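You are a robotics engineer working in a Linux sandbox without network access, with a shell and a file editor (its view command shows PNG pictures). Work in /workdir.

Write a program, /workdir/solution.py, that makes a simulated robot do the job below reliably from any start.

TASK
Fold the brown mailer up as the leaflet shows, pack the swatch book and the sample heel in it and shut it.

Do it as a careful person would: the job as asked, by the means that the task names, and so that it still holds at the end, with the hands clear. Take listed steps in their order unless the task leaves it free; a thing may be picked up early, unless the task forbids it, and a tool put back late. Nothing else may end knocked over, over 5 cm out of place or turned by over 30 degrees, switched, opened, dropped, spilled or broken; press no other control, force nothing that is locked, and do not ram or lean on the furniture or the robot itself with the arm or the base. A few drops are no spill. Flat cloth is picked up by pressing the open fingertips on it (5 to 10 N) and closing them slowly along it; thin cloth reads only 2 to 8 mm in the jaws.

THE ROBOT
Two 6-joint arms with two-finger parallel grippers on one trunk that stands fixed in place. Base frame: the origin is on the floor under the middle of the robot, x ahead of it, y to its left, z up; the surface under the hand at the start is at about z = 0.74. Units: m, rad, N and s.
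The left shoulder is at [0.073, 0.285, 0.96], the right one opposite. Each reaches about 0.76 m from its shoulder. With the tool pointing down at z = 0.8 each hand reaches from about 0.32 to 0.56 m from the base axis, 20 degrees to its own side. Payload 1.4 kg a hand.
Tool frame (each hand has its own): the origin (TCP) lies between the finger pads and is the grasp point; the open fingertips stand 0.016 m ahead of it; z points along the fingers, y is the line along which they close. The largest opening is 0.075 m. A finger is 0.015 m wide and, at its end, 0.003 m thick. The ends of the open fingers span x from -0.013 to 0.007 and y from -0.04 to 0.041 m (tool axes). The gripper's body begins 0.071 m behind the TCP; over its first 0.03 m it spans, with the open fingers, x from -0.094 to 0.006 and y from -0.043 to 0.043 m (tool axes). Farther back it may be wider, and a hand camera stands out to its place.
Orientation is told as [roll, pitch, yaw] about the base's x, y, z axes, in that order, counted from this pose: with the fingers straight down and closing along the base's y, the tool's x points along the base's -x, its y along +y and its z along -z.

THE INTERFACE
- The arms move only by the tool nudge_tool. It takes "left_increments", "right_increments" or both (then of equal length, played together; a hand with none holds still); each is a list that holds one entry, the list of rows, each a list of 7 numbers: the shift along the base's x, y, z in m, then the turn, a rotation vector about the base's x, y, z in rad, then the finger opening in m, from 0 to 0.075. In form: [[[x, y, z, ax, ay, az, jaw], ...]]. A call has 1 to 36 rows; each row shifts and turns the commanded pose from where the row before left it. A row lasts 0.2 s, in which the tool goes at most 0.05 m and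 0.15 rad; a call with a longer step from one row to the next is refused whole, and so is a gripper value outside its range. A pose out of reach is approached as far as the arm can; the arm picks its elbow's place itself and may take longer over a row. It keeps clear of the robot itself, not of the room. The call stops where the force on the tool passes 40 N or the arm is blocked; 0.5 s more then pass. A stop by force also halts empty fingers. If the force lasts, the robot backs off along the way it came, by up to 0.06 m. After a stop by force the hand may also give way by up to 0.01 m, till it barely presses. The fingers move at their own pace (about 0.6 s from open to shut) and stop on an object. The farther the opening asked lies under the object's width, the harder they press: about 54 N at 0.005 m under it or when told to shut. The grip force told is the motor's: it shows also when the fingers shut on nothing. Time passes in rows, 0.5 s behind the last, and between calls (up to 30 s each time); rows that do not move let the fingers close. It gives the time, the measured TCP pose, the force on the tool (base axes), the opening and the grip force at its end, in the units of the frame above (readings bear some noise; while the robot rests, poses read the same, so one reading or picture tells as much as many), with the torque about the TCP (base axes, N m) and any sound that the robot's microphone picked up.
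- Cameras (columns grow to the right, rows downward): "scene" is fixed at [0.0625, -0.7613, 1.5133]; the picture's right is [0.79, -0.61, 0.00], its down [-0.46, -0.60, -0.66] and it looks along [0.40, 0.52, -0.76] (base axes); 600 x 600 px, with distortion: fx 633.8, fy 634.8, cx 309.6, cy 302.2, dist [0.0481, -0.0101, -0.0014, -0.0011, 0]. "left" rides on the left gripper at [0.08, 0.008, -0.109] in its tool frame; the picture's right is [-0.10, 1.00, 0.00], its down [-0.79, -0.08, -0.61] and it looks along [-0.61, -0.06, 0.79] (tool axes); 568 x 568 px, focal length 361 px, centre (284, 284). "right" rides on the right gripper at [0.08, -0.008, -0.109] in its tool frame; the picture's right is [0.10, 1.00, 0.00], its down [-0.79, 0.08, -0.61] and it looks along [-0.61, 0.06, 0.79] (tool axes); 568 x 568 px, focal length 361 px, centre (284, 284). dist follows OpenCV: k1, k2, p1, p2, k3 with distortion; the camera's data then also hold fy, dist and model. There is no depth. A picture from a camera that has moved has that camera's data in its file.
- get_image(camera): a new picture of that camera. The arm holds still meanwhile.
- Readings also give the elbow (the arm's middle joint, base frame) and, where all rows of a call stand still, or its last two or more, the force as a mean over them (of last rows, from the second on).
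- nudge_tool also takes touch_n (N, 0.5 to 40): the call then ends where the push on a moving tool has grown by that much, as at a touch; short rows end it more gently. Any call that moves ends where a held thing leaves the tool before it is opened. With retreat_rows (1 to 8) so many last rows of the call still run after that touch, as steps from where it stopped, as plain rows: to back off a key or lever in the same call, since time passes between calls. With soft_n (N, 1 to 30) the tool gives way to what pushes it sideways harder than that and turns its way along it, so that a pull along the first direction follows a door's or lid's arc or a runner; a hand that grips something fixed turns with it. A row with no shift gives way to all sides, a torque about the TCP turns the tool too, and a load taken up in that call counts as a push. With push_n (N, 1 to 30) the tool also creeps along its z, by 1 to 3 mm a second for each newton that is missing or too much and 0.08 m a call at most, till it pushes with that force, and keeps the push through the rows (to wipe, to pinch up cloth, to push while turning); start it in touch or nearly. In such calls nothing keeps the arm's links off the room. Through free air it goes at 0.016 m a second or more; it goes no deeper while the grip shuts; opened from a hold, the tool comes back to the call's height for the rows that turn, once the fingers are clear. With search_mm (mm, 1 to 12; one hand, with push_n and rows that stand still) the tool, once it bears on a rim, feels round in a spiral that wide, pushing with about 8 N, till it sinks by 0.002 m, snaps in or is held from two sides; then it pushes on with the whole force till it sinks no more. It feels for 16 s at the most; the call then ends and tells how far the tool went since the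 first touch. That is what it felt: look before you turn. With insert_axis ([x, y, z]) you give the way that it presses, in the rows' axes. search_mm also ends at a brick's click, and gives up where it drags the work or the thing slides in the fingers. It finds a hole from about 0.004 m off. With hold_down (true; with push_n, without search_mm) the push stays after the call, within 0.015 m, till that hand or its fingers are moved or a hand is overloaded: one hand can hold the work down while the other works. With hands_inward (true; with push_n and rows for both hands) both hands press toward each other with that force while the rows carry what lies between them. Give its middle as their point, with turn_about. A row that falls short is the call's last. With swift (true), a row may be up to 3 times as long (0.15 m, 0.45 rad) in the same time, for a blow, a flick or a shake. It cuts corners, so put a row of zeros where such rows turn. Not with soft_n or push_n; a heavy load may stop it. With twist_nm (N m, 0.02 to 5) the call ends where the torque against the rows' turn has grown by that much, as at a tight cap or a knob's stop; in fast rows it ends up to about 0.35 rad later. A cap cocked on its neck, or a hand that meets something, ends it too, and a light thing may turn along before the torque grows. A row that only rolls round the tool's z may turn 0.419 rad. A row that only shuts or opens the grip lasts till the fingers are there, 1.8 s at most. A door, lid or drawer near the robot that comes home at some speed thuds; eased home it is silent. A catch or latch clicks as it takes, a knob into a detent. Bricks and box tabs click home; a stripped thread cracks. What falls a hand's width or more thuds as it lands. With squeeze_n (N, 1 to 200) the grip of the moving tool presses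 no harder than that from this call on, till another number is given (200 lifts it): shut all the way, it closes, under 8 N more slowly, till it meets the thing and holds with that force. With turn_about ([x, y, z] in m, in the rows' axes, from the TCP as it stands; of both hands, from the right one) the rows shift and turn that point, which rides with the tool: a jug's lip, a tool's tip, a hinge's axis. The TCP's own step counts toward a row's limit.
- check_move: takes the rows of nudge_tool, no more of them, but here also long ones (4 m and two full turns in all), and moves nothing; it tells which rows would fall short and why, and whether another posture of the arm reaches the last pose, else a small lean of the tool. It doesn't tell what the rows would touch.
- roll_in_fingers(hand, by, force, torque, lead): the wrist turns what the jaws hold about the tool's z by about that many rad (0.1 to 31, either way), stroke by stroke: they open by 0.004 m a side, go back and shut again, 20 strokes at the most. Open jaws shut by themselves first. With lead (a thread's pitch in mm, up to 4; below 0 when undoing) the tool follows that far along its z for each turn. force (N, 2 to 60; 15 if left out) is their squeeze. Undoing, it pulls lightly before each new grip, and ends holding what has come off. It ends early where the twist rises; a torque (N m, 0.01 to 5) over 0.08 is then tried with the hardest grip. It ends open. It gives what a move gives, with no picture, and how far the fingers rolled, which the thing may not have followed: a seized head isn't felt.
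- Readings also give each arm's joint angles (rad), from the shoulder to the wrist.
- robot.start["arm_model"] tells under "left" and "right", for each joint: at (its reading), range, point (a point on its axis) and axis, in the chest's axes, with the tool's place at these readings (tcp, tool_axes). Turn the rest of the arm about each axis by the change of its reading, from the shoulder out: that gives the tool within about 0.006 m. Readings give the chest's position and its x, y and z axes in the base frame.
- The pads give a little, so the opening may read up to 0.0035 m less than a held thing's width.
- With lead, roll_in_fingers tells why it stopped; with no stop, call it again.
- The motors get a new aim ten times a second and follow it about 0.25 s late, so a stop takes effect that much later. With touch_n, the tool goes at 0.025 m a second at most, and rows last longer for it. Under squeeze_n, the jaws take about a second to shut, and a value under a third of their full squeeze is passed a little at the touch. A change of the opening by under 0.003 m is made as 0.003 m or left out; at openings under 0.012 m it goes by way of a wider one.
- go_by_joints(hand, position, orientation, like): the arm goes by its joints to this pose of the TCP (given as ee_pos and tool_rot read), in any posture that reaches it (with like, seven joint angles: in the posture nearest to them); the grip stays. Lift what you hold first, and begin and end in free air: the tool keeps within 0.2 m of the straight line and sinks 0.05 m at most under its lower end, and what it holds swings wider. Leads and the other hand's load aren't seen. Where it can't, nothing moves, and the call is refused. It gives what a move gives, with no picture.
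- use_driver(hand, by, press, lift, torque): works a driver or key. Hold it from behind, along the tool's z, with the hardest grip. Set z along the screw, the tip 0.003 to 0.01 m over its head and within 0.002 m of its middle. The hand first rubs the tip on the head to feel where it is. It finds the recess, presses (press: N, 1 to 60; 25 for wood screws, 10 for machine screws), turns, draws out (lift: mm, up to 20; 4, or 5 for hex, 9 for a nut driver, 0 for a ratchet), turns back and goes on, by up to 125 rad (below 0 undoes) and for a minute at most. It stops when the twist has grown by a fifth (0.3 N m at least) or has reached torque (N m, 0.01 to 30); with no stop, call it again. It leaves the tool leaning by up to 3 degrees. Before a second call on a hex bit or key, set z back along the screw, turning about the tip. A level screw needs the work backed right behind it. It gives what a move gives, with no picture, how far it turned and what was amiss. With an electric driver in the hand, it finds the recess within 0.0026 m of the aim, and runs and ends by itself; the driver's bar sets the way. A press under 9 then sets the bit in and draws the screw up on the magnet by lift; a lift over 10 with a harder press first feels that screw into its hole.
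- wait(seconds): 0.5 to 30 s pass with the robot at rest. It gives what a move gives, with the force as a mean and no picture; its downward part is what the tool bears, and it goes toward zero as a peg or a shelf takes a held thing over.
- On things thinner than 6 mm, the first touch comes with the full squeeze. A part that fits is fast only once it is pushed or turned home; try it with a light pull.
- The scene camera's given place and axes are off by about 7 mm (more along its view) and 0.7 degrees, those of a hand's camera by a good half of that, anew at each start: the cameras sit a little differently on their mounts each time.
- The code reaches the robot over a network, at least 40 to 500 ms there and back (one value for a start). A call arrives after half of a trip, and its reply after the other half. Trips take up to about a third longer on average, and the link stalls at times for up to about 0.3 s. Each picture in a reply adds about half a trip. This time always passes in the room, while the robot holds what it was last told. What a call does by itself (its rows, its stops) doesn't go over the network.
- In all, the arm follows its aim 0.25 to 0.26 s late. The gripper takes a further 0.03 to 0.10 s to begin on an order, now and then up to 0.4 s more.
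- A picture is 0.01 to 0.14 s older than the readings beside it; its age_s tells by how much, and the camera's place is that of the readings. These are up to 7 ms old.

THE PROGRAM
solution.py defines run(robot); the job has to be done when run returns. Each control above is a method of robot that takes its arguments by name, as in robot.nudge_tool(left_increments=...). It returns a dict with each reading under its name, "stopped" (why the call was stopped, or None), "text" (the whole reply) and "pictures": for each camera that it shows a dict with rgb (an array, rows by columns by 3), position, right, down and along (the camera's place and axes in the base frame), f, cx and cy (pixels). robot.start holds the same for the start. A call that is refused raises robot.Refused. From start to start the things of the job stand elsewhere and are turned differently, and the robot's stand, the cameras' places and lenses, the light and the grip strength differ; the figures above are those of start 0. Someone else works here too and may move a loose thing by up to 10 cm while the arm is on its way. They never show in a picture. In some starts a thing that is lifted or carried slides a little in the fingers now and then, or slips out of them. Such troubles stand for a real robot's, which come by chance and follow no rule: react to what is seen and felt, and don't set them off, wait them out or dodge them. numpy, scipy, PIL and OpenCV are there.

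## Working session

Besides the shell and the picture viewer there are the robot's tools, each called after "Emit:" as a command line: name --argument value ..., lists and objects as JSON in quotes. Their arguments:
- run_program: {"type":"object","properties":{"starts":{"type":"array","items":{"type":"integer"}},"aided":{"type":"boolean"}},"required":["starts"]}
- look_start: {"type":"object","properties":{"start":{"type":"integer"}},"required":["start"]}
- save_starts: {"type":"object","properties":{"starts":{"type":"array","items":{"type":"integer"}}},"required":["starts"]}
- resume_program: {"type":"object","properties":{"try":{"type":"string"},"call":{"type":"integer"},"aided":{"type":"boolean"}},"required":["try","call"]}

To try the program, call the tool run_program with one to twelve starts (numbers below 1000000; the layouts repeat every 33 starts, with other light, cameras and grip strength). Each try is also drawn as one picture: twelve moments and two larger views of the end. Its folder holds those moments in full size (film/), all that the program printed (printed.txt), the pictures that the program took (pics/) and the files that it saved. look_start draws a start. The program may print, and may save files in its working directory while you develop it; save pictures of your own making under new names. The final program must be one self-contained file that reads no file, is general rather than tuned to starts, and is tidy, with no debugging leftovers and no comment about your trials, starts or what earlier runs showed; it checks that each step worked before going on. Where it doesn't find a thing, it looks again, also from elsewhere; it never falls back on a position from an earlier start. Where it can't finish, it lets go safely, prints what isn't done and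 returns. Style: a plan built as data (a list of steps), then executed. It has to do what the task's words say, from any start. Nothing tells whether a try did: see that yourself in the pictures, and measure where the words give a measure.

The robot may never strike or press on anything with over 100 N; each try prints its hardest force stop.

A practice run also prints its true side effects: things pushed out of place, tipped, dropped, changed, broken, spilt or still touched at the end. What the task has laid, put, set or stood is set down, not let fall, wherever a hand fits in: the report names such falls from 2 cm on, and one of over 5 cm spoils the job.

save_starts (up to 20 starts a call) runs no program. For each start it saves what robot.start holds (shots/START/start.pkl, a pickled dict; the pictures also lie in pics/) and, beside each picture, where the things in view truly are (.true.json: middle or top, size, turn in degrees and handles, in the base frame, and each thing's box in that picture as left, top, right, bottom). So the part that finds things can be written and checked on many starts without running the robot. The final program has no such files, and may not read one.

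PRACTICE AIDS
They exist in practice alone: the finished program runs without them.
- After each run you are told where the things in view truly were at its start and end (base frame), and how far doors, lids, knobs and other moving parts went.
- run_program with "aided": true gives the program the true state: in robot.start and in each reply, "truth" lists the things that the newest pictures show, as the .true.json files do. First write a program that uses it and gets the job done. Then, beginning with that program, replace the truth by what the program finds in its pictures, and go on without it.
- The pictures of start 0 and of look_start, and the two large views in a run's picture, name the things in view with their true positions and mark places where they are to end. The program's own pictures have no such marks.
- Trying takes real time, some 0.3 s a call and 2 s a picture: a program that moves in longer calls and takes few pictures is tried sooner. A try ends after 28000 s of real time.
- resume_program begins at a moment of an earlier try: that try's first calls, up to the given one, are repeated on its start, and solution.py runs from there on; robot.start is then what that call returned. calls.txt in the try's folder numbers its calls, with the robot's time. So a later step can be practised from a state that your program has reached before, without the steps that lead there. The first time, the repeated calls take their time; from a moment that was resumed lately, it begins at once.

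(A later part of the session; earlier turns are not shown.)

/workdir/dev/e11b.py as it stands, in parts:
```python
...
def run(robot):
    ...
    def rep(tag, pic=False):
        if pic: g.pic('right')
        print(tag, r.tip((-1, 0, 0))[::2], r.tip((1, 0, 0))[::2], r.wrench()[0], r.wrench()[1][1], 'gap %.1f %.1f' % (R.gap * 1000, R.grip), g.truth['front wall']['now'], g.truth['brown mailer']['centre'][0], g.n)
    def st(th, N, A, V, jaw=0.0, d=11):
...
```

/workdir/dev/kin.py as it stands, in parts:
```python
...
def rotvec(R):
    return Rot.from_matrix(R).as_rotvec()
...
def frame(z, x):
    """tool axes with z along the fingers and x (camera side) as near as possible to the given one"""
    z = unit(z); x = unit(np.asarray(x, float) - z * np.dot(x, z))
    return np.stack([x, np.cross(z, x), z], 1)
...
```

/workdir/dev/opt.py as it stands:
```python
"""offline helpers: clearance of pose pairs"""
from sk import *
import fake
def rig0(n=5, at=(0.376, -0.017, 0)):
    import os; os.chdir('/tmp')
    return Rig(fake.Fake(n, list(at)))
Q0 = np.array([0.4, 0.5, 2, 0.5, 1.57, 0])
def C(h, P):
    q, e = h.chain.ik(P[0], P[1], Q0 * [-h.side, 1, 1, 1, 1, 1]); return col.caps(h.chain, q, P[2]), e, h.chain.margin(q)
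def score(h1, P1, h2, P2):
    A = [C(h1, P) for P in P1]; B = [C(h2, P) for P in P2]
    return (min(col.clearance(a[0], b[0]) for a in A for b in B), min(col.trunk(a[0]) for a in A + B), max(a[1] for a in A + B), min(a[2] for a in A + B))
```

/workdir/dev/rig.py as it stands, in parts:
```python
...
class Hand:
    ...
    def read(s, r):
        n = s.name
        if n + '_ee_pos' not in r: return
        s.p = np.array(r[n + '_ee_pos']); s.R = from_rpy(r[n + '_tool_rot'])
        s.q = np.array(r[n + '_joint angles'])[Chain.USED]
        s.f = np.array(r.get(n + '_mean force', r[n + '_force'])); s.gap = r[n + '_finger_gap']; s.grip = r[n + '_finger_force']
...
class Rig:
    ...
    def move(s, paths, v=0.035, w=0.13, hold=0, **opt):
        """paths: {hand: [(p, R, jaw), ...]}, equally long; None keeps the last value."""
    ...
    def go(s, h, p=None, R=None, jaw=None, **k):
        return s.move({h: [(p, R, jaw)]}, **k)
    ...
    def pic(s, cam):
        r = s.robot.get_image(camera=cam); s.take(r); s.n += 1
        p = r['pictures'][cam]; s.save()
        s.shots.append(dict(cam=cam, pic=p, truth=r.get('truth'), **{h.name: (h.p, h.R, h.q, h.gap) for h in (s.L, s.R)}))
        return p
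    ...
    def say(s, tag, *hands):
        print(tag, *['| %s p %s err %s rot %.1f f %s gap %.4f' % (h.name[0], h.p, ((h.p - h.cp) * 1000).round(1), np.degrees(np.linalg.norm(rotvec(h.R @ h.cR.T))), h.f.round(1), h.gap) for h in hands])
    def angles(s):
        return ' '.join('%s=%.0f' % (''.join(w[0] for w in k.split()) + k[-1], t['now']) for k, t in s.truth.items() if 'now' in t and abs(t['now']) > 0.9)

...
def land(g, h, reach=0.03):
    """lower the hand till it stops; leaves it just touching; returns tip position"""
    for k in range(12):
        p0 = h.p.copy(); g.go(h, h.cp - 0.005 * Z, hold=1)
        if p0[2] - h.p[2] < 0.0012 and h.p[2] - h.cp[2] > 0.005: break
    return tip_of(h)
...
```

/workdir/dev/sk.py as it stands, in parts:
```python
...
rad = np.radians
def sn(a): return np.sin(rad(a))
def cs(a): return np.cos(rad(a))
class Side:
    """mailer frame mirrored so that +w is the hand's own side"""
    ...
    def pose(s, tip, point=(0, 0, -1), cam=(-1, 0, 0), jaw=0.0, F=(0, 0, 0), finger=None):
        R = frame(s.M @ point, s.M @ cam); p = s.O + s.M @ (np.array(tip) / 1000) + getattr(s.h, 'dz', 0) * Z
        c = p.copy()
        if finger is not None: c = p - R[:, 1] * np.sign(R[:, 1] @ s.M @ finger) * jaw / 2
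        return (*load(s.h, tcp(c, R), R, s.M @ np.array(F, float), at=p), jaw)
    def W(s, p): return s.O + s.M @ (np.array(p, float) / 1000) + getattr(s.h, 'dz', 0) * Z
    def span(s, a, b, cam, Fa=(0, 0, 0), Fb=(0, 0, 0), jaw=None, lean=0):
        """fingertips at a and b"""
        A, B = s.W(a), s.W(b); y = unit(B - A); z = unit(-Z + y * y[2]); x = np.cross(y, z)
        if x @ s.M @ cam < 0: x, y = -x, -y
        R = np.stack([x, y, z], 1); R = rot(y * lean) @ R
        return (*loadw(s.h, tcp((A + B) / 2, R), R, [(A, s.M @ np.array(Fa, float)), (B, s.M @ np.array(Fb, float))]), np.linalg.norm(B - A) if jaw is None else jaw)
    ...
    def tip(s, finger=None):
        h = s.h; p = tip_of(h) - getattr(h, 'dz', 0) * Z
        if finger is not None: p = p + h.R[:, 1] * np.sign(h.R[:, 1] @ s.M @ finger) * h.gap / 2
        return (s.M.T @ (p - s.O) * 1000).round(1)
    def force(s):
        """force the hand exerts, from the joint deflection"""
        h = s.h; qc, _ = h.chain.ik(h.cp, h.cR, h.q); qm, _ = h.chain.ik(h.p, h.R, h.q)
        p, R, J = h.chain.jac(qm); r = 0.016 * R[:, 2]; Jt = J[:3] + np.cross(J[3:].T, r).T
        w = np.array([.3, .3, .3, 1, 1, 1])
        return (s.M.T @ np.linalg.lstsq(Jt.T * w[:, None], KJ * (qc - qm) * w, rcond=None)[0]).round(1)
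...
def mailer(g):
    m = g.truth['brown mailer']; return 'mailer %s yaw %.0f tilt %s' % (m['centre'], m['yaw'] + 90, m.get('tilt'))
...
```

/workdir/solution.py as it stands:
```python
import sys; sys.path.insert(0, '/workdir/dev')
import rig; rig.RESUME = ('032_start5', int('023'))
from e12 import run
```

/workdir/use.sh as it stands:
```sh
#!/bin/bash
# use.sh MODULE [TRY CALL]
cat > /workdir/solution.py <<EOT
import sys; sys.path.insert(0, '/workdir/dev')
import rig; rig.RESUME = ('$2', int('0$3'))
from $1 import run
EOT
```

Emit:
resume_program --try "032_start5" --call 23 --aided true

```text
start 5: the program ran to its end; ended at 59 s after 21 calls; force stops 0; side effects: mailer is still touched; mailer front is still touched; picture: runs/033_start5/film.png
truly, at the start (base frame, m): brown mailer middle [0.395, -0.087, 0.741], turned -88.0 degrees; swatch book middle [0.324, 0.266, 0.748], turned 124.0 degrees; brown mailer inside top [0.399, -0.087, 0.743], turned -88.0 degrees; sample heel middle [0.369, -0.461, 0.748], turned 30.0 degrees; brown mailer left front ear middle [0.297, 0.039, 0.741], turned to -0.0 degrees (shut 90.0, open 0.0); brown mailer left wall top middle [0.39, 0.083, 0.741], turned to 0.0 degrees (shut 90.0, open 0.0); brown mailer left outer wall middle [0.391, 0.048, 0.741], turned to 0.0 degrees (shut 90.0, open 0.0); brown mailer left inner wall middle [0.389, 0.117, 0.741], turned to 0.0 degrees (shut 90.0, open 0.0); brown mailer right front ear middle [0.305, -0.218, 0.741], turned to -0.0 degrees (shut 90.0, open 0.0); brown mailer left back ear middle [0.485, 0.045, 0.741], turned to 0.0 degrees (shut 90.0, open 0.0); brown mailer right outer wall middle [0.4, -0.222, 0.741], turned to 0.0 degrees (shut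 90.0, open 0.0); brown mailer right wall top middle [0.401, -0.257, 0.741], turned to 0.0 degrees (shut 90.0, open 0.0); brown mailer right inner wall middle [0.402, -0.291, 0.741], turned to 0.0 degrees (shut 90.0, open 0.0); brown mailer front wall middle [0.3, -0.09, 0.741], turned to 0.0 degrees (shut 90.0, open 0.0); brown mailer right back ear middle [0.494, -0.212, 0.741], turned to 0.0 degrees (shut 90.0, open 0.0); brown mailer back wall middle [0.491, -0.084, 0.741], turned to -0.0 degrees (shut 90.0, open 0.0)
truly, at the end (base frame, m): brown mailer middle [0.376, -0.018, 0.741], turned -90.0 degrees; swatch book middle [0.335, 0.349, 0.748], turned 179.0 degrees; brown mailer inside top [0.38, -0.018, 0.743], turned -90.0 degrees; sample heel middle [0.369, -0.461, 0.748], turned 30.0 degrees; brown mailer back wall middle [0.472, -0.018, 0.741], turned to 0.0 degrees (shut 90.0, open 0.0); brown mailer right front ear middle [0.282, -0.146, 0.745], turned to 0.0 degrees (shut 90.0, open 0.0); brown mailer front wall middle [0.281, -0.018, 0.745], turned to 5.7 degrees (shut 90.0, open 0.0); brown mailer left outer wall middle [0.376, 0.117, 0.742], turned to 0.0 degrees (shut 90.0, open 0.0); brown mailer left back ear middle [0.47, 0.111, 0.742], turned to 0.0 degrees (shut 90.0, open 0.0); brown mailer left wall top middle [0.376, 0.152, 0.742], turned to 0.1 degrees (shut 90.0, open 0.0); brown mailer right outer wall middle [0.376, -0.153, 0.742], turned to 0.0 degrees (shut 90.0, open 0.0); brown mailer lid middle [0.566, -0.018, 0.741], turned to -0.0 degrees (shut 90.0, open 0.0); brown mailer left front ear middle [0.282, 0.111, 0.745], turned to 0.0 degrees (shut 90.0, open 0.0); brown mailer left lid wing middle [0.567, 0.098, 0.742], turned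 to 0.0 degrees (shut 90.0, open 0.0); brown mailer left inner wall middle [0.376, 0.187, 0.742], turned to 0.0 degrees (shut 90.0, open 0.0); brown mailer right back ear middle [0.47, -0.146, 0.742], turned to 0.0 degrees (shut 90.0, open 0.0)
truly, parts that move: brown mailer left front ear turns from 90 (shut) to 0 (open) degrees: -0 at the start, -0 to -0 on the way, 0 at the end; brown mailer left wall top turns from 90 (shut) to 0 (open) degrees: 0 at the start, 0 to 0.1 on the way, 0.1 at the end; brown mailer left outer wall turns from 90 (shut) to 0 (open) degrees: 0 at the start, 0 to 0 on the way, 0 at the end; brown mailer left inner wall turns from 90 (shut) to 0 (open) degrees: 0 at the start, 0 to 0 on the way, 0 at the end; brown mailer right front ear turns from 90 (shut) to 0 (open) degrees: -0 at the start, -0 to -0 on the way, 0 at the end; brown mailer left back ear turns from 90 (shut) to 0 (open) degrees: 0 at the start, 0 to 0 on the way, 0 at the end; brown mailer right outer wall turns from 90 (shut) to 0 (open) degrees: 0 at the start, 0 to 0 on the way, 0 at the end; brown mailer right wall top turns from 90 (shut) to 0 (open) degrees: 0 at the start, 0 to 0 on the way, -0 at the end
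slid [-136.    57.2    0. ] [ 4.3  1.  -2.4] 0.1 0.1 edge z 0.1 [-9.2  0.5] 24
load [-134.1   56.6    1.1] [ 7.9 -1.1 -3.9] 0.0 0.0 edge z 0.0 [-4.8  0.5] 26
1 [-134.    56.8    1.1] [ 7.9 -1.1 -2.9] 0.0 0.0 edge z 0.0 [-4.8  0.5] 28
2 [-134.    56.7    1.3] [ 7.9 -1.1 -2. ] 0.0 0.0 edge z 0.0 [-4.8  0.5] 30
3 [-134.    56.6    1.5] [ 7.8 -1.1 -0.3] 0.1 0.1 edge z 0.1 [-4.7  0.5] 32
4 [-133.7   57.     2.2] [ 7.7 -1.1  1.1] 0.7 0.7 edge z 0.8 [-4.7  0.4] 34
5 [-134.1   56.6    4.2] [ 7.8 -1.1  1. ] 2.3 2.3 edge z 2.5 [-4.6  0.4] 36
6 [-133.5   56.8    4.9] [ 7.7 -1.1  1.5] 3.2 3.2 edge z 3.5 [-4.6  0.3] 38
7 [-133.4   56.7    6.1] [ 7.7 -1.1  1.4] 4.4 4.4 edge z 4.8 [-4.5  0.3] 40
8 [-133.4   56.7    6.2] [ 7.6 -1.1  2.2] 4.5 5.2 edge z 5.7 [-4.5  0.3] 42
9 [-133.2   56.9    7.9] [ 7.6 -1.1  1.9] 5.7 5.7 edge z 6.3 [-4.4  0.3] 44
```

```bash
cd /workdir
cat > dev/e11.py <<'EOF'
from sk import *
def run(robot):
    g = Rig(robot); L, R = g.L, g.R
    l, r = Side(g, L), Side(g, R); v = 15; cam = (0, 1, 0)
    hold = lambda u, v, z, f: l.pose((u, v, z), (0.15, -0.5, -1), (-1, 0.7, 0), 0, (-0.2 * f, 0, -f))
    def rep(tag, pic=False):
        if pic: g.pic('right')
        print(tag, r.tip((-1, 0, 0))[::2], r.tip((1, 0, 0))[::2], r.force(), 'gap %.1f %.1f' % (R.gap * 1000, R.grip), g.truth['front wall']['now'], g.truth['brown mailer']['centre'][0], g.n)
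    def pre(u, z, fz=0): return r.span((u, v, z), (u + 74, v, z + 10), cam, (0, 0, -fz), jaw=0.075)
    g.move({R: [pre(-148, 50), pre(-148, 10)], L: [hold(115, 15, 50, 0), hold(115, 15, 10, 0)]}, hold=1)
    g.move({L: [hold(115, 15, 3, 0), hold(115, 15, 3, 16)]}, v=0.015)
    land(g, R); R.dz = r.tip((-1, 0, 0))[2] / 1000
    g.move({R: [pre(-148, 0, 1), pre(-118, 0, 1)]}, v=0.004, hold=1); rep('slid', True)
    e0 = r.tip((-1, 0, 0))[0]
    def st(b, N, A, jaw):
        """b: tilt of the line of the fingertips; the lower one rests"""
        if b < -2.3: e = np.array([e0, v, 0]); i = e + jaw * np.array([cs(b), 0, -sn(b)]); w = 0
        else:
            i = np.array([e0 + jaw, v, 3]); e = i + jaw * np.array([-cs(b), 0, sn(b)]); w = min(1, (b + 2.3) / 2); th = np.degrees(np.arcsin(max(0, e[2]) / 63))
            sh = e0 + 63 * (1 - cs(th)) - e[0]; e[0] += sh; i[0] += sh
        V = min(5, max(0, b + 2.3) * 0.28)
        return r.span(e, i, cam, (A, 0, -N * (1 - w) + V), (0, 0, -N * w - V), jaw=jaw / 1000)
    g.move({R: [st(-7, 2, 9, 75)]}, v=0.006, hold=1); rep('A')
    g.move({R: [st(-7, 14, 9, 75)]}, v=0.006, hold=1); rep('N')
    for b, jaw in ((-4, 75), (-2, 75), (0, 75), (2, 72), (5, 72), (9, 69), (14, 69), (19, 66), (25, 66), (32, 63), (40, 63)):
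        g.move({R: [st(b, 14, 9, jaw)]}, v=0.003, w=0.02); rep(b)
        if r.tip((-1, 0, 0))[0] > e0 + 25: break
EOF
cd dev && python3 fake.py e11 5 0.376 -0.017 0 | grep -E '!!|IK|Err'; cd .. && ./use.sh e11 026_start5 15
```

```text
   !! call 1 clear -0.000 trunk 0.006 {}
   !! call 2 clear 0.014 trunk 0.009 {}
   !! call 3 clear 0.016 trunk 0.009 {}
   !! call 4 clear 0.014 trunk 0.009 {}
   !! call 5 clear 0.012 trunk 0.009 {}
   !! call 6 clear 0.003 trunk 0.009 {}
   !! call 8 clear -0.000 trunk 0.018 {}
   !! call 9 clear -0.000 trunk 0.027 {}
   !! call 10 clear -0.000 trunk 0.028 {}
```

```bash
cd /workdir && cat > dev/t9.py <<'EOF'
from opt import *
import itertools
g = rig0(); l, r = Side(g, g.L), Side(g, g.R); v = 15; e0 = -134
def st(b, N, A, jaw):
    i = np.array([e0 + jaw, v, 3]); e = i + jaw * np.array([-cs(b), 0, sn(b)])
    return r.span(e, i, (0, 1, 0), (A, 0, 4), (0, 0, -N - 4), jaw=jaw / 1000)
P2 = [st(-4, 14, 9, 75), st(15, 14, 9, 70), st(30, 14, 9, 66)]
print([p[0] for p in P2])
out = []
for u, w, a, b, cam in itertools.product((120, 160, 200), (15, 60), (-0.3, 0, 0.3), (-0.3, -0.6, -1.0), (-30, 0, 40, 90, 130)):
    P1 = [l.pose((u, w, 3), (a, b, -1), (-cs(cam), sn(cam), 0), 0, (-2, 0, -16))]
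    s = score(g.L, P1, g.R, P2); out.append((u, w, a, b, cam, *np.round(s, 3)))
for u in (120, 160, 200):
  for w in (15, 60):
    for o in sorted([o for o in out if o[0] == u and o[1] == w and o[7] < 1e-3], key=lambda o: -o[5])[:3]: print(*o)
EOF
cd dev && time python3 t9.py 2>&1 | grep -v IK
```

```text
[array([ 0.2975, -0.0304,  0.7365]), array([ 0.3224, -0.0229,  0.7386]), array([ 0.3398, -0.0206,  0.7299])]
120 15 -0.3 -0.6 130 -0.0 0.019 0.0 0.247
120 15 -0.3 -1.0 90 0.0 0.019 0.0 0.528
120 15 -0.3 -1.0 130 -0.0 0.019 0.0 0.138
120 60 -0.3 -1.0 40 0.004 0.019 0.0 0.339
120 60 0 -1.0 0 0.001 0.019 0.0 0.528
120 60 -0.3 -0.6 90 -0.0 0.019 0.0 0.223
160 15 0 -1.0 0 0.002 0.019 0.0 0.528
160 15 0 -1.0 40 0.002 0.019 0.0 0.528
160 15 -0.3 -1.0 130 -0.0 0.019 0.0 0.094
160 60 0 -1.0 40 0.008 0.019 0.0 0.528
160 60 0 -0.6 0 0.003 0.019 0.0 0.452
160 60 0 -1.0 -30 0.003 0.019 0.0 0.528
200 15 0 -1.0 90 0.01 0.019 0.0 0.528
200 15 0.3 -1.0 40 0.007 0.019 0.0 0.528
200 15 0.3 -1.0 0 0.004 0.019 0.0 0.528
200 60 0.3 -1.0 0 0.016 0.019 0.0 0.528
200 60 0.3 -1.0 40 0.013 0.019 0.0 0.528
200 60 0 -1.0 90 0.011 0.019 0.0 0.528
real	0m6.389s
user	0m6.560s
sys	0m0.032s
```

```bash
cd /workdir && cat > dev/e11.py <<'EOF'
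from sk import *
def run(robot):
    g = Rig(robot); L, R = g.L, g.R
    r = Side(g, R); v = 15; cam = (0, 1, 0)
    def rep(tag, pic=False):
        if pic: g.pic('right')
        print(tag, r.tip((-1, 0, 0))[::2], r.tip((1, 0, 0))[::2], r.force(), 'gap %.1f %.1f' % (R.gap * 1000, R.grip), g.truth['front wall']['now'], g.truth['brown mailer']['centre'][0], g.n)
    def pre(u, z, fz=0): return r.span((u, v, z), (u + 74, v, z + 10), cam, (0, 0, -fz), jaw=0.075)
    g.move({R: [pre(-148, 50), pre(-148, 10)]}, hold=1)
    land(g, R); R.dz = r.tip((-1, 0, 0))[2] / 1000
    g.move({R: [pre(-148, 0, 1), pre(-120, 0, 1)]}, v=0.004, hold=1); rep('slid', True)
    e0 = r.tip((-1, 0, 0))[0]
    def st(b, N, A, jaw=75):
        if b < -2.3: e = np.array([e0, v, 0]); i = e + 74 * np.array([cs(b), 0, -sn(b)])
        else: i = np.array([e0 + 74, v, 3]); e = i + 74 * np.array([-cs(b), 0, sn(b)])
        w = np.clip((b + 4.3) / 4, 0, 1); V = min(5, max(0, b + 1.3) * 0.28)
        return r.span(e, i, cam, (A, 0, -N * (1 - w) + V), (0, 0, -N * w - V), jaw=jaw / 1000)
    g.move({R: [st(-7, 1, 0), st(-7, 22, 5)]}, v=0.008, hold=1); rep('N')
    for b in (-6, -5, -4.3, -3.6, -3, -2.3, -1.6, -1, -0.3, 0.5, 1.5):
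        g.move({R: [st(b, 22, 5)]}, v=0.003, w=0.02); rep(b)
EOF
./use.sh e11 026_start5 15
```

```text
(no output)
```

Emit:
resume_program --try "026_start5" --call 15 --aided true

```text
start 5: the program ran to its end; ended at 53 s after 18 calls; force stops 0; side effects: mailer is still touched; picture: runs/034_start5/film.png
truly, at the start (base frame, m): brown mailer middle [0.395, -0.087, 0.741], turned -88.0 degrees; swatch book middle [0.324, 0.266, 0.748], turned 124.0 degrees; brown mailer inside top [0.399, -0.087, 0.743], turned -88.0 degrees; sample heel middle [0.369, -0.461, 0.748], turned 30.0 degrees; brown mailer left front ear middle [0.297, 0.039, 0.741], turned to -0.0 degrees (shut 90.0, open 0.0); brown mailer left wall top middle [0.39, 0.083, 0.741], turned to 0.0 degrees (shut 90.0, open 0.0); brown mailer left outer wall middle [0.391, 0.048, 0.741], turned to 0.0 degrees (shut 90.0, open 0.0); brown mailer left inner wall middle [0.389, 0.117, 0.741], turned to 0.0 degrees (shut 90.0, open 0.0); brown mailer right front ear middle [0.305, -0.218, 0.741], turned to -0.0 degrees (shut 90.0, open 0.0); brown mailer left back ear middle [0.485, 0.045, 0.741], turned to 0.0 degrees (shut 90.0, open 0.0); brown mailer right outer wall middle [0.4, -0.222, 0.741], turned to 0.0 degrees (shut 90.0, open 0.0); brown mailer right wall top middle [0.401, -0.257, 0.741], turned to 0.0 degrees (shut 90.0, open 0.0); brown mailer right inner wall middle [0.402, -0.291, 0.741], turned to 0.0 degrees (shut 90.0, open 0.0); brown mailer front wall middle [0.3, -0.09, 0.741], turned to 0.0 degrees (shut 90.0, open 0.0); brown mailer right back ear middle [0.494, -0.212, 0.741], turned to 0.0 degrees (shut 90.0, open 0.0); brown mailer back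 wall middle [0.491, -0.084, 0.741], turned to -0.0 degrees (shut 90.0, open 0.0)
truly, at the end (base frame, m): brown mailer middle [0.383, -0.017, 0.741], turned -90.0 degrees; swatch book middle [0.335, 0.349, 0.748], turned 179.0 degrees; brown mailer inside top [0.387, -0.017, 0.743], turned -90.0 degrees; brown mailer front wall middle [0.288, -0.017, 0.742], turned to 1.3 degrees (shut 90.0, open 0.0); brown mailer right front ear middle [0.289, -0.146, 0.742], turned to 0.0 degrees (shut 90.0, open 0.0); brown mailer right outer wall middle [0.383, -0.152, 0.742], turned to 0.0 degrees (shut 90.0, open 0.0); brown mailer left front ear middle [0.288, 0.111, 0.742], turned to 0.0 degrees (shut 90.0, open 0.0); brown mailer left outer wall middle [0.383, 0.118, 0.741], turned to -0.0 degrees (shut 90.0, open 0.0); brown mailer back wall middle [0.479, -0.017, 0.741], turned to -0.0 degrees (shut 90.0, open 0.0); brown mailer right inner wall middle [0.384, -0.221, 0.742], turned to -0.0 degrees (shut 90.0, open 0.0); brown mailer left wall top middle [0.383, 0.153, 0.742], turned to 0.1 degrees (shut 90.0, open 0.0); brown mailer left inner wall middle [0.382, 0.187, 0.742], turned to 0.0 degrees (shut 90.0, open 0.0); brown mailer left back ear middle [0.477, 0.112, 0.742], turned to 0.0 degrees (shut 90.0, open 0.0); brown mailer lid middle [0.572, -0.017, 0.742], turned to 0.0 degrees (shut 90.0, open 0.0); brown mailer right lid wing middle [0.574, -0.132, 0.742], turned to 0.0 degrees (shut 90.0, open 0.0); brown mailer left lid wing middle [0.573, 0.099, 0.742], turned to 0.0 degrees (shut 90.0, open 0.0)
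truly, parts that move: brown mailer left front ear turns from 90 (shut) to 0 (open) degrees: -0 at the start, -0 to -0 on the way, 0 at the end; brown mailer left wall top turns from 90 (shut) to 0 (open) degrees: 0 at the start, 0 to 0.1 on the way, 0.1 at the end; brown mailer left outer wall turns from 90 (shut) to 0 (open) degrees: 0 at the start, 0 to 0 on the way, -0 at the end; brown mailer left inner wall turns from 90 (shut) to 0 (open) degrees: 0 at the start, 0 to 0 on the way, 0 at the end; brown mailer right front ear turns from 90 (shut) to 0 (open) degrees: -0 at the start, -0 to -0 on the way, 0 at the end; brown mailer left back ear turns from 90 (shut) to 0 (open) degrees: 0 at the start, 0 to 0 on the way, 0 at the end; brown mailer right outer wall turns from 90 (shut) to 0 (open) degrees: 0 at the start, 0 to 0 on the way, 0 at the end; brown mailer right wall top turns from 90 (shut) to 0 (open) degrees: 0 at the start, 0 to 0 on the way, -0 at the end
slid [-128.2    0. ] [-53.7   8.6] [ 1.6  0.4 -1.5] gap 75.0 0.1 -0.0 0.383 21
N [-128.2   -2.3] [-53.8   7. ] [  7.8   0.2 -20.2] gap 75.0 0.4 -0.0 0.383 22
-6 [-127.9   -2.4] [-53.3   6. ] [  7.8   0.1 -20.3] gap 75.0 0.6 -0.0 0.383 23
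-5 [-127.7   -2.5] [-53.1   5.1] [  7.8   0.1 -20.4] gap 75.0 0.4 -0.0 0.383 24
-4.3 [-127.6   -3. ] [-53.   4.] [  7.7   0.1 -20.2] gap 75.0 0.1 -0.0 0.383 25
-3.6 [-127.8   -3. ] [-53.    2.1] [  6.6   0.1 -20.1] gap 75.0 0.6 0.0 0.383 26
-3 [-127.7   -3.2] [-52.9   1.5] [  5.7   0.  -20.2] gap 75.0 0.1 0.0 0.383 27
-2.3 [-128.4   -3.5] [-53.6   0.8] [  4.7   0.  -20.4] gap 74.9 0.1 0.0 0.383 28
-1.6 [-128.7   -3.3] [-54.    0.4] [  3.6   0.  -20.2] gap 74.8 0.0 0.4 0.383 29
-1 [-128.9   -2.5] [-54.1   0.3] [  2.7   0.  -20.3] gap 74.8 0.1 1.1 0.383 30
-0.3 [-129.1   -1.7] [-54.3   0.1] [  1.6  -0.  -20.3] gap 74.8 0.1 1.9 0.383 31
0.5 [-128.7   -0.1] [-54.1  -0.1] [  1.5  -0.1 -20.4] gap 74.6 0.1 1.4 0.383 32
1.5 [-128.6    0.9] [-54.1  -0.1] [  1.4  -0.1 -20.3] gap 74.5 0.1 1.3 0.383 33
```

```bash
cd /workdir && cat > dev/e11b.py <<'EOF'
from sk import *
def run(robot):
    g = Rig(robot); L, R = g.L, g.R
    r = Side(g, R, (0.376, -0.017), 0); v = 15; cam = (0, 1, 0); e0 = -128.2
    def rep(tag, pic=False):
        if pic: g.pic('right')
        print(tag, r.tip((-1, 0, 0)), r.tip((1, 0, 0)), r.force(), 'gap %.1f %.1f' % (R.gap * 1000, R.grip), g.truth['front wall']['now'], g.truth['brown mailer']['centre'][0], g.n)
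    def st(b, N, A, jaw=0):
        if b < -2.3: e = np.array([e0, v, 0]); i = e + 74 * np.array([cs(b), 0, -sn(b)])
        else: i = np.array([e0 + 74, v, 3]); e = i + 74 * np.array([-cs(b), 0, sn(b)])
        w = np.clip((b + 4.3) / 4, 0, 1); V = min(5, max(0, b + 1.3) * 0.28)
        return r.span(e, i, cam, (A, 0, -N * (1 - w) + V), (0, 0, -N * w - V), jaw=jaw / 1000)
    g.move({R: [st(-2.3, 24, 7)]}, hold=5, squeeze_n=9); rep('sq')
    for b, S in ((-1, 9), (1, 9), (3, 12), (6, 12), (10, 12), (14, 12), (18, 12), (24, 12), (30, 12), (40, 12), (50, 12)):
        g.move({R: [st(b, 24, 9)]}, v=0.003, w=0.02, squeeze_n=S); rep(b)
        if R.gap < 0.04: break
EOF
./use.sh e11b 034_start5 28
```

```text
(no output)
```

Emit:
resume_program --try "034_start5" --call 28 --aided true

```text
start 5: the program ran to its end; ended at 59 s after 8 calls; force stops 0; side effects: mailer is still touched; picture: runs/035_start5/film.png
truly, at the start (base frame, m): brown mailer middle [0.395, -0.087, 0.741], turned -88.0 degrees; swatch book middle [0.324, 0.266, 0.748], turned 124.0 degrees; brown mailer inside top [0.399, -0.087, 0.743], turned -88.0 degrees; sample heel middle [0.369, -0.461, 0.748], turned 30.0 degrees; brown mailer left front ear middle [0.297, 0.039, 0.741], turned to -0.0 degrees (shut 90.0, open 0.0); brown mailer left wall top middle [0.39, 0.083, 0.741], turned to 0.0 degrees (shut 90.0, open 0.0); brown mailer left outer wall middle [0.391, 0.048, 0.741], turned to 0.0 degrees (shut 90.0, open 0.0); brown mailer left inner wall middle [0.389, 0.117, 0.741], turned to 0.0 degrees (shut 90.0, open 0.0); brown mailer right front ear middle [0.305, -0.218, 0.741], turned to -0.0 degrees (shut 90.0, open 0.0); brown mailer left back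 ear middle [0.485, 0.045, 0.741], turned to 0.0 degrees (shut 90.0, open 0.0); brown mailer right outer wall middle [0.4, -0.222, 0.741], turned to 0.0 degrees (shut 90.0, open 0.0); brown mailer right wall top middle [0.401, -0.257, 0.741], turned to 0.0 degrees (shut 90.0, open 0.0); brown mailer right inner wall middle [0.402, -0.291, 0.741], turned to 0.0 degrees (shut 90.0, open 0.0); brown mailer front wall middle [0.3, -0.09, 0.741], turned to 0.0 degrees (shut 90.0, open 0.0); brown mailer right back ear middle [0.494, -0.212, 0.741], turned to 0.0 degrees (shut 90.0, open 0.0); brown mailer back wall middle [0.491, -0.084, 0.741], turned to -0.0 degrees (shut 90.0, open 0.0)
truly, at the end (base frame, m): brown mailer middle [0.382, -0.017, 0.741], turned -90.0 degrees; swatch book middle [0.335, 0.349, 0.748], turned 179.0 degrees; brown mailer inside top [0.386, -0.017, 0.743], turned -90.0 degrees; brown mailer front wall middle [0.287, -0.017, 0.742], turned to 0.2 degrees (shut 90.0, open 0.0); brown mailer right front ear middle [0.288, -0.146, 0.742], turned to 0.0 degrees (shut 90.0, open 0.0); brown mailer right outer wall middle [0.383, -0.152, 0.742], turned to 0.0 degrees (shut 90.0, open 0.0); brown mailer right wall top middle [0.383, -0.187, 0.742], turned to -0.0 degrees (shut 90.0, open 0.0); brown mailer back wall middle [0.478, -0.017, 0.742], turned to -0.0 degrees (shut 90.0, open 0.0); brown mailer left front ear middle [0.288, 0.112, 0.742], turned to 0.0 degrees (shut 90.0, open 0.0); brown mailer left outer wall middle [0.382, 0.118, 0.742], turned to 0.0 degrees (shut 90.0, open 0.0); brown mailer right inner wall middle [0.383, -0.221, 0.742], turned to -0.0 degrees (shut 90.0, open 0.0); brown mailer left wall top middle [0.382,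 0.153, 0.742], turned to 0.1 degrees (shut 90.0, open 0.0); brown mailer left back ear middle [0.476, 0.112, 0.742], turned to 0.0 degrees (shut 90.0, open 0.0); brown mailer left inner wall middle [0.382, 0.187, 0.742], turned to 0.0 degrees (shut 90.0, open 0.0); brown mailer lid middle [0.572, -0.016, 0.742], turned to -0.0 degrees (shut 90.0, open 0.0); brown mailer right lid wing middle [0.573, -0.132, 0.742], turned to 0.0 degrees (shut 90.0, open 0.0)
truly, parts that move: brown mailer left front ear turns from 90 (shut) to 0 (open) degrees: -0 at the start, -0 to -0 on the way, 0 at the end; brown mailer left wall top turns from 90 (shut) to 0 (open) degrees: 0 at the start, 0 to 0.1 on the way, 0.1 at the end; brown mailer left outer wall turns from 90 (shut) to 0 (open) degrees: 0 at the start, 0 to 0 on the way, 0 at the end; brown mailer left inner wall turns from 90 (shut) to 0 (open) degrees: 0 at the start, 0 to 0 on the way, 0 at the end; brown mailer right front ear turns from 90 (shut) to 0 (open) degrees: -0 at the start, -0 to -0 on the way, 0 at the end; brown mailer left back ear turns from 90 (shut) to 0 (open) degrees: 0 at the start, 0 to 0 on the way, 0 at the end; brown mailer right outer wall turns from 90 (shut) to 0 (open) degrees: 0 at the start, 0 to 0 on the way, 0 at the end; brown mailer right wall top turns from 90 (shut) to 0 (open) degrees: 0 at the start, 0 to 0 on the way, -0 at the end
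sq [-126.8   16.4   -3.6] [-52.7  16.1   0.8] [  6.5  -0.1 -22.3] gap 74.2 11.2 0.1 0.383 29
-1 [-126.8   16.4   -2.7] [-52.6  16.    0.5] [  6.3  -0.2 -22.3] gap 74.2 11.3 1.1 0.383 30
1 [-126.9   16.1   -0.2] [-52.8  15.6   0. ] [  4.9  -0.2 -22.2] gap 74.2 10.5 3.8 0.383 31
3 [-126.5   16.4    2.3] [-52.5  15.7  -0. ] [  4.8  -0.3 -22.2] gap 74.0 10.4 6.4 0.383 32
6 [-125.3   17.     6. ] [-51.8  16.   -0.5] [  4.4  -0.3 -22.1] gap 73.8 9.6 10.6 0.383 33
10 [-123.4   17.6   10.7] [-50.8  16.5  -0.3] [  4.1  -0.5 -22. ] gap 73.4 7.9 15.0 0.383 34
14 [-98.3  16.2   8.4] [-51.3  15.2  -0.8] [  2.7  -0.9 -20.5] gap 47.9 0.1 0.2 0.383 35
18 [-73.8  15.5   3.4] [-52.6  14.8  -1.6] [  1.6  -1.3 -18.7] gap 21.8 0.1 0.2 0.382 36
```

```bash
cd /workdir
cat > dev/t10.py <<'EOF'
from opt import *
g = rig0(); R = g.R
for x, yaw in ((0.376, 0), (0.34, 0), (0.376, -20), (0.376, -40)):
    r = Side(g, R, (x, -0.017), rad(yaw))
    for v in (-40, 15, 70):
        row = []
        for lean in (0, 15, 30, 45):
            q = Q0.copy(); best = None
            for b in range(0, 90, 5):
                z = np.array([-sn(b) * cs(lean), -sn(lean), -cs(b) * cs(lean)]); y = np.array([cs(b), 0, -sn(b)]); xx = np.cross(y, z); xx *= np.sign(xx[1])
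                Rr = frame(r.M @ z, r.M @ xx); p = r.W((-64 + 20 * sn(b), v, 20 * cs(b)))
                q, e = R.chain.ik(tcp(p, Rr), Rr, q)
                if e > 1e-4: break
                best = b
            row.append((best, q.round(1)[2:].tolist()))
        print(x, yaw, v, *row)
EOF
cd dev && python3 t10.py
```

```text
0.376 0 -40 (25, [0.4, 1.5, 1.2, -0.8]) (35, [0.6, 1.5, 0.9, -0.9]) (50, [0.4, 1.5, 0.6, -1.0]) (60, [0.7, 1.5, 0.4, -1.0])
0.376 0 15 (30, [0.8, 1.5, 1.2, -1.0]) (40, [0.8, 1.5, 0.9, -1.1]) (50, [0.8, 1.5, 0.7, -1.1]) (60, [0.8, 1.5, 0.5, -1.2])
0.376 0 70 (35, [1.0, 1.5, 1.2, -1.1]) (45, [0.9, 1.5, 1.0, -1.2]) (50, [1.0, 1.5, 0.8, -1.3]) (55, [1.1, 1.5, 0.6, -1.3])
0.34 0 -40 (30, [0.6, 1.5, 1.1, -0.8]) (45, [0.3, 1.5, 0.8, -1.0]) (55, [0.7, 1.5, 0.6, -1.0]) (70, [0.6, 1.5, 0.3, -1.1])
0.34 0 15 (40, [0.7, 1.5, 1.1, -1.0]) (45, [1.0, 1.5, 0.9, -1.1]) (55, [1.0, 1.5, 0.6, -1.2]) (65, [1.1, 1.5, 0.4, -1.2])
0.34 0 70 (45, [0.9, 1.5, 1.1, -1.2]) (50, [1.0, 1.5, 0.9, -1.2]) (55, [1.2, 1.5, 0.7, -1.3]) (65, [1.1, 1.5, 0.5, -1.4])
0.376 -20 -40 (25, [0.3, 1.5, 1.1, -0.5]) (50, [0.0, 1.5, 0.7, -0.7]) (70, [0.6, 1.5, 0.3, -0.8]) (85, [1.3, 0.4, 0.1, -0.0])
0.376 -20 15 (40, [0.6, 1.5, 1.0, -0.8]) (55, [0.7, 1.5, 0.6, -0.9]) (70, [0.7, 1.5, 0.4, -1.0]) (80, [1.0, 1.5, 0.1, -1.0])
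0.376 -20 70 (50, [0.8, 1.5, 0.9, -1.0]) (60, [0.9, 1.5, 0.7, -1.1]) (70, [1.0, 1.5, 0.4, -1.2]) (80, [1.1, 1.5, 0.2, -1.3])
0.376 -40 -40 (40, [0.0, 1.5, 0.8, -0.4]) (70, [0.1, 1.5, 0.3, -0.6]) (85, [1.6, -0.5, 0.1, 0.8]) (85, [1.8, -1.4, 0.3, 1.3])
0.376 -40 15 (55, [0.7, 1.5, 0.6, -0.7]) (75, [0.7, 1.5, 0.3, -0.9]) (85, [1.7, 0.0, 0.1, 0.2]) (80, [2.0, -1.5, 0.3, 1.3])
0.376 -40 70 (65, [1.0, 1.5, 0.6, -0.9]) (75, [1.2, 1.5, 0.3, -1.1]) (85, [1.6, 0.9, 0.1, -0.7]) (80, [2.2, -1.5, 0.2, 1.2])
```

```bash
cd /workdir && cat > dev/w.py <<'EOF'
from sk import *
def ang(g, k): return g.truth[k]['now']
def front_pass(g, h, th0, bmax, v=15, close=False, say=print):
    r = Side(g, h); cam = (0, 1, 0); O, I = (-1, 0, 0), (1, 0, 0)
    def rep(tag): say(tag, r.tip(O)[::2], r.tip(I)[::2], r.force(), 'gap %.1f %.0f' % (h.gap * 1000, h.grip), ang(g, 'front wall'), g.truth['brown mailer']['centre'][:2], g.n)
    def pre(u, z, fz=0): return r.span((u, v, z), (u + 74, v, z + 12), cam, (0, 0, -fz), jaw=0.075)
    ue = -64 - 63 * cs(th0) - 7
    if th0 < 3:
        g.move({h: [pre(ue - 14, 50), pre(ue - 14, 10)]}, hold=1, squeeze_n=200); g.pic(h.name)
        land(g, h); h.dz = r.tip(O)[2] / 1000 + getattr(h, 'dz', 0)
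        g.move({h: [pre(ue - 14, 0, 1), pre(ue + 12, 0, 1)]}, v=0.004, hold=1); rep('slid')
    else:
        g.move({h: [pre(ue - 10, 63 * sn(th0) + 10), pre(ue - 10, 3), pre(ue + 4, 3)]}, v=0.01, hold=1); rep('slid')
    e0 = r.tip(O)[0]; ui = e0 + 74; k = g.mem.get('knee', -2.3)
    def st(b, N, A, jaw=75):
        """b: tilt beyond the knee"""
        t = b + k; n = np.array([cs(t), 0, -sn(t)]); d = min(74, jaw + 3)
        if b < 0: e = np.array([e0, v, 0]); i = e + d * n
        else: i = np.array([ui - (74 - d) * 0.5, v, -74 * sn(k)]); e = i - d * n
        w = np.clip((b + 2) / 4, 0, 1); V = min(5, max(0, b - 1) * 0.28)
        return r.span(e, i, cam, (A, 0, -N * (1 - w) + V), (0, 0, -N * w - V), jaw=jaw / 1000)
    if th0 < 3:
        k = 2; g.move({h: [st(-11, 1, 0), st(-11, 22, 5)]}, v=0.008, hold=1); low = r.tip(O)[2]
        for b in np.arange(-10, 0, 0.5):
            n = np.array([cs(b + k), 0, -sn(b + k)]); e = np.array([e0, v, 0])
            g.move({h: [r.span(e, e + 74 * n, cam, (5, 0, -20), (0, 0, -2), jaw=0.075)]}); z = r.tip(O)[2]
            if z > low + 0.3: break
            low = min(low, z)
        rep('knee %.1f' % (b + k)); k = g.mem['knee'] = -np.degrees(np.arcsin((r.tip(I)[2] - low) / 74)) + 1.0; print('k', k)
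        plan = ((0, 71), (4, 71), (8, 68), (13, 68), (18, 65), (24, 65), (29, 62), (34, 62))
    else:
        g.move({h: [st(1, 1, 0), st(2, 24, 4)]}, v=0.008, hold=1); rep('N')
        plan = ((2, 68), (8, 65), (14, 62), (20, 59), (27, 56), (34, 53))
    for n, (b, jaw) in enumerate(plan):
        if b > bmax: break
        P = st(b, 24, 8 if n == 0 else 12, jaw)
        if jaw != round(h.jaw * 1000): g.go(h, jaw=jaw / 1000, hold=2)
        g.move({h: [P]}, v=0.004, w=0.025); rep(b)
    return r, st
def release(g, h):
    g.move({h: [(h.p, h.R)]}, v=0.01); g.move({h: [(None, None, 0.075)]}, hold=3)
    g.move({h: [(h.p - 0.05 * h.R[:, 2] + 0.02 * Z,)]}, v=0.01, hold=1)
EOF
cat > dev/e13.py <<'EOF'
from w import *
def run(robot):
    g = Rig(robot); L, R = g.L, g.R
    front_pass(g, L, 0, 40); release(g, L); print('rest', g.angles(), mailer(g), g.n)
EOF
./use.sh e13 026_start5 15
```

```text
(no output)
```

Emit:
resume_program --try "026_start5" --call 15 --aided true

```text
start 5: the program ran to its end; ended at 83 s after 43 calls; force stops 0; side effects: none; picture: runs/036_start5/film.png
truly, at the start (base frame, m): brown mailer middle [0.395, -0.087, 0.741], turned -88.0 degrees; swatch book middle [0.324, 0.266, 0.748], turned 124.0 degrees; brown mailer inside top [0.399, -0.087, 0.743], turned -88.0 degrees; sample heel middle [0.369, -0.461, 0.748], turned 30.0 degrees; brown mailer left front ear middle [0.297, 0.039, 0.741], turned to -0.0 degrees (shut 90.0, open 0.0); brown mailer left wall top middle [0.39, 0.083, 0.741], turned to 0.0 degrees (shut 90.0, open 0.0); brown mailer left outer wall middle [0.391, 0.048, 0.741], turned to 0.0 degrees (shut 90.0, open 0.0); brown mailer left inner wall middle [0.389, 0.117, 0.741],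 turned to 0.0 degrees (shut 90.0, open 0.0); brown mailer right front ear middle [0.305, -0.218, 0.741], turned to -0.0 degrees (shut 90.0, open 0.0); brown mailer left back ear middle [0.485, 0.045, 0.741], turned to 0.0 degrees (shut 90.0, open 0.0); brown mailer right outer wall middle [0.4, -0.222, 0.741], turned to 0.0 degrees (shut 90.0, open 0.0); brown mailer right wall top middle [0.401, -0.257, 0.741], turned to 0.0 degrees (shut 90.0, open 0.0); brown mailer right inner wall middle [0.402, -0.291, 0.741], turned to 0.0 degrees (shut 90.0, open 0.0); brown mailer front wall middle [0.3, -0.09, 0.741], turned to 0.0 degrees (shut 90.0, open 0.0); brown mailer right back ear middle [0.494, -0.212, 0.741], turned to 0.0 degrees (shut 90.0, open 0.0); brown mailer back wall middle [0.491, -0.084, 0.741], turned to -0.0 degrees (shut 90.0, open 0.0)
truly, at the end (base frame, m): brown mailer middle [0.413, -0.025, 0.742], turned -90.0 degrees; swatch book middle [0.335, 0.349, 0.748], turned 179.0 degrees; brown mailer inside top [0.417, -0.025, 0.743], turned -90.0 degrees; sample heel middle [0.369, -0.461, 0.748], turned 30.0 degrees; brown mailer front wall middle [0.318, -0.024, 0.742], turned to 1.1 degrees (shut 90.0, open 0.0); brown mailer left front ear middle [0.32, 0.105, 0.742], turned to 0.0 degrees (shut 90.0, open 0.0); brown mailer left outer wall middle [0.414, 0.11, 0.742], turned to 0.0 degrees (shut 90.0, open 0.0); brown mailer right front ear middle [0.318, -0.152, 0.742], turned to 0.0 degrees (shut 90.0, open 0.0); brown mailer back wall middle [0.509, -0.025, 0.742], turned to -0.0 degrees (shut 90.0, open 0.0); brown mailer left wall top middle [0.415, 0.145, 0.742], turned to 0.1 degrees (shut 90.0, open 0.0); brown mailer right outer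 wall middle [0.412, -0.16, 0.742], turned to 0.0 degrees (shut 90.0, open 0.0); brown mailer left back ear middle [0.509, 0.103, 0.742], turned to 0.0 degrees (shut 90.0, open 0.0); brown mailer left inner wall middle [0.415, 0.18, 0.742], turned to 0.0 degrees (shut 90.0, open 0.0); brown mailer right wall top middle [0.412, -0.194, 0.742], turned to -0.0 degrees (shut 90.0, open 0.0); brown mailer right back ear middle [0.506, -0.154, 0.742], turned to 0.0 degrees (shut 90.0, open 0.0); brown mailer right inner wall middle [0.412, -0.229, 0.742], turned to -0.0 degrees (shut 90.0, open 0.0)
truly, parts that move: brown mailer left front ear turns from 90 (shut) to 0 (open) degrees: -0 at the start, -0 to -0 on the way, 0 at the end; brown mailer left wall top turns from 90 (shut) to 0 (open) degrees: 0 at the start, 0 to 0.1 on the way, 0.1 at the end; brown mailer left outer wall turns from 90 (shut) to 0 (open) degrees: 0 at the start, 0 to 0.1 on the way, 0 at the end; brown mailer left inner wall turns from 90 (shut) to 0 (open) degrees: 0 at the start, 0 to 0 on the way, 0 at the end; brown mailer right front ear turns from 90 (shut) to 0 (open) degrees: -0 at the start, -0 to -0 on the way, 0 at the end; brown mailer left back ear turns from 90 (shut) to 0 (open) degrees: 0 at the start, 0 to 0 on the way, 0 at the end; brown mailer right outer wall turns from 90 (shut) to 0 (open) degrees: 0 at the start, 0 to 0.2 on the way, 0 at the end; brown mailer right wall top turns from 90 (shut) to 0 (open) degrees: 0 at the start, 0 to 0 on the way, -0 at the end
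slid [-127.3    0.3] [-53.3  11. ] [ 1.1  0.2 -1.2] gap 74.8 1 -0.0 [0.381, -0.018] 22
knee 1.5 [-124.5   -2.5] [-49.7  -1.3] [  7.   -0.2 -21.1] gap 74.8 0 0.1 [0.382, -0.018] 43
k 0.07083852517661282
0 [-121.2   -2.5] [-49.3  -1. ] [  7.3  -0.2 -22.9] gap 71.9 6 0.0 [0.386, -0.018] 45
4 [-103.8   -2. ] [-32.9  -1.2] [  5.8  -0.6 -21.1] gap 70.9 1 0.2 [0.403, -0.022] 46
8 [-94.2   0.9] [-26.   -1.3] [  5.   -0.7 -20.7] gap 68.2 1 1.6 [0.412, -0.025] 48
13 [-92.    6.6] [-25.5  -1. ] [  4.8  -0.8 -21.4] gap 67.0 0 1.2 [0.412, -0.025] 49
18 [-88.1  11.7] [-24.4  -1.1] [  4.5  -0.9 -22.2] gap 65.0 0 1.2 [0.413, -0.025] 51
24 [-85.6  18.1] [-23.6  -1. ] [  4.4  -0.8 -23. ] gap 64.9 0 1.2 [0.413, -0.025] 52
29 [-79.2  20.9] [-23.1  -1.1] [  4.2  -0.8 -23.4] gap 60.4 0 1.1 [0.413, -0.025] 54
34 [-76.5  25.8] [-22.6  -1. ] [  3.7  -0.7 -24. ] gap 60.4 0 1.1 [0.413, -0.025] 55
   !! call 58 clear 0.047 trunk 0.031 {'left': (np.float64(0.107), 8, array([ 0.76,  1.29,  0.36,  1.54,  1.23, -0.91]))}
   note: 58 left hand ou row 5 (row 5: joint 4 at its end (1 is at the shoulder); short by 0.006 m and 0.0 rad)
rest fwl=1 mailer [0.413, -0.025, 0.742] yaw 0 tilt 0 58
```

```bash
cd /workdir && python3 - <<'EOF'
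s = open('dev/w.py').read()
a = s.index("    e0 = r.tip(O)[0]; ui"); b = s.index("def release")
s = s[:a] + '''    e0 = r.tip(O)[0]; N = 24
    def at(t, A, V=0, jaw=75, e=None, i=None, N=N):
        n = np.array([cs(t), 0, -sn(t)]); d = min(74, jaw + 2)
        if i is None: i = e + d * n
        else: e = i - d * n
        return r.span(e, i, cam, (A, 0, V), (0, 0, -N - V), jaw=jaw / 1000)
    if th0 < 3:
        e = np.array([e0, v, 0]); g.move({h: [at(-9, 1, e=e, N=1), at(-9, 5, e=e)]}, v=0.008, hold=1); low = r.tip(O)[2]; rep('N')
        for t in np.arange(-8, 4, 0.6):
            g.move({h: [at(t, 5, e=e)]}); z = r.tip(O)[2]
            print(z, r.tip(I)[2], end=' | ')
            if z > low + 0.3: break
            low = min(low, z)
        print(); rep('knee %.1f' % t); k = g.mem['knee'] = t
        plan = ((-0.5, 71), (5, 71), (10, 68), (15, 68), (20, 65), (27, 62), (34, 62))
    else:
        k = g.mem['knee']; e = np.array([e0, v, 0])
        g.move({h: [at(k + 1, 1, e=e, N=1), at(k + 1, 4, e=e)]}, v=0.008, hold=1); rep('N')
        plan = ((1, 68), (8, 65), (14, 62), (20, 59), (27, 56), (34, 53))
    i0 = e + 74 * np.array([cs(k), 0, -sn(k)])
    for n, (b, jaw) in enumerate(plan):
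        if b > bmax: break
        if jaw != round(h.jaw * 1000): g.go(h, jaw=jaw / 1000)
        g.move({h: [at(k + b, 5 if n == 0 else 7, min(5, max(0, b) * 0.3), jaw, i=i0 - [min(74 - jaw, 6) * 0.6, 0, 0])]}, v=0.006, w=0.04); rep(b)
    return r
''' + s[b:]
s = s.replace('''    g.move({h: [(h.p, h.R)]}, v=0.01); g.move({h: [(None, None, 0.075)]}, hold=3)
    g.move({h: [(h.p - 0.05 * h.R[:, 2] + 0.02 * Z,)]}, v=0.01, hold=1)''', '''    R0 = rot(rotvec(frame(-Z, h.R[:, 0]) @ h.R.T) * 0.8) @ h.R; p = h.p.copy()
    g.move({h: [(p + 0.003 * Z, h.R)]}, v=0.01); g.move({h: [(None, None, 0.075)]}, hold=3)
    g.move({h: [(p + [-0.012, 0, 0.01], R0), (p + [-0.012, 0, 0.05], R0)]}, v=0.01, hold=1)''')
open('dev/w.py', 'w').write(s)
EOF
./use.sh e13 026_start5 15
```

```text
(no output)
```

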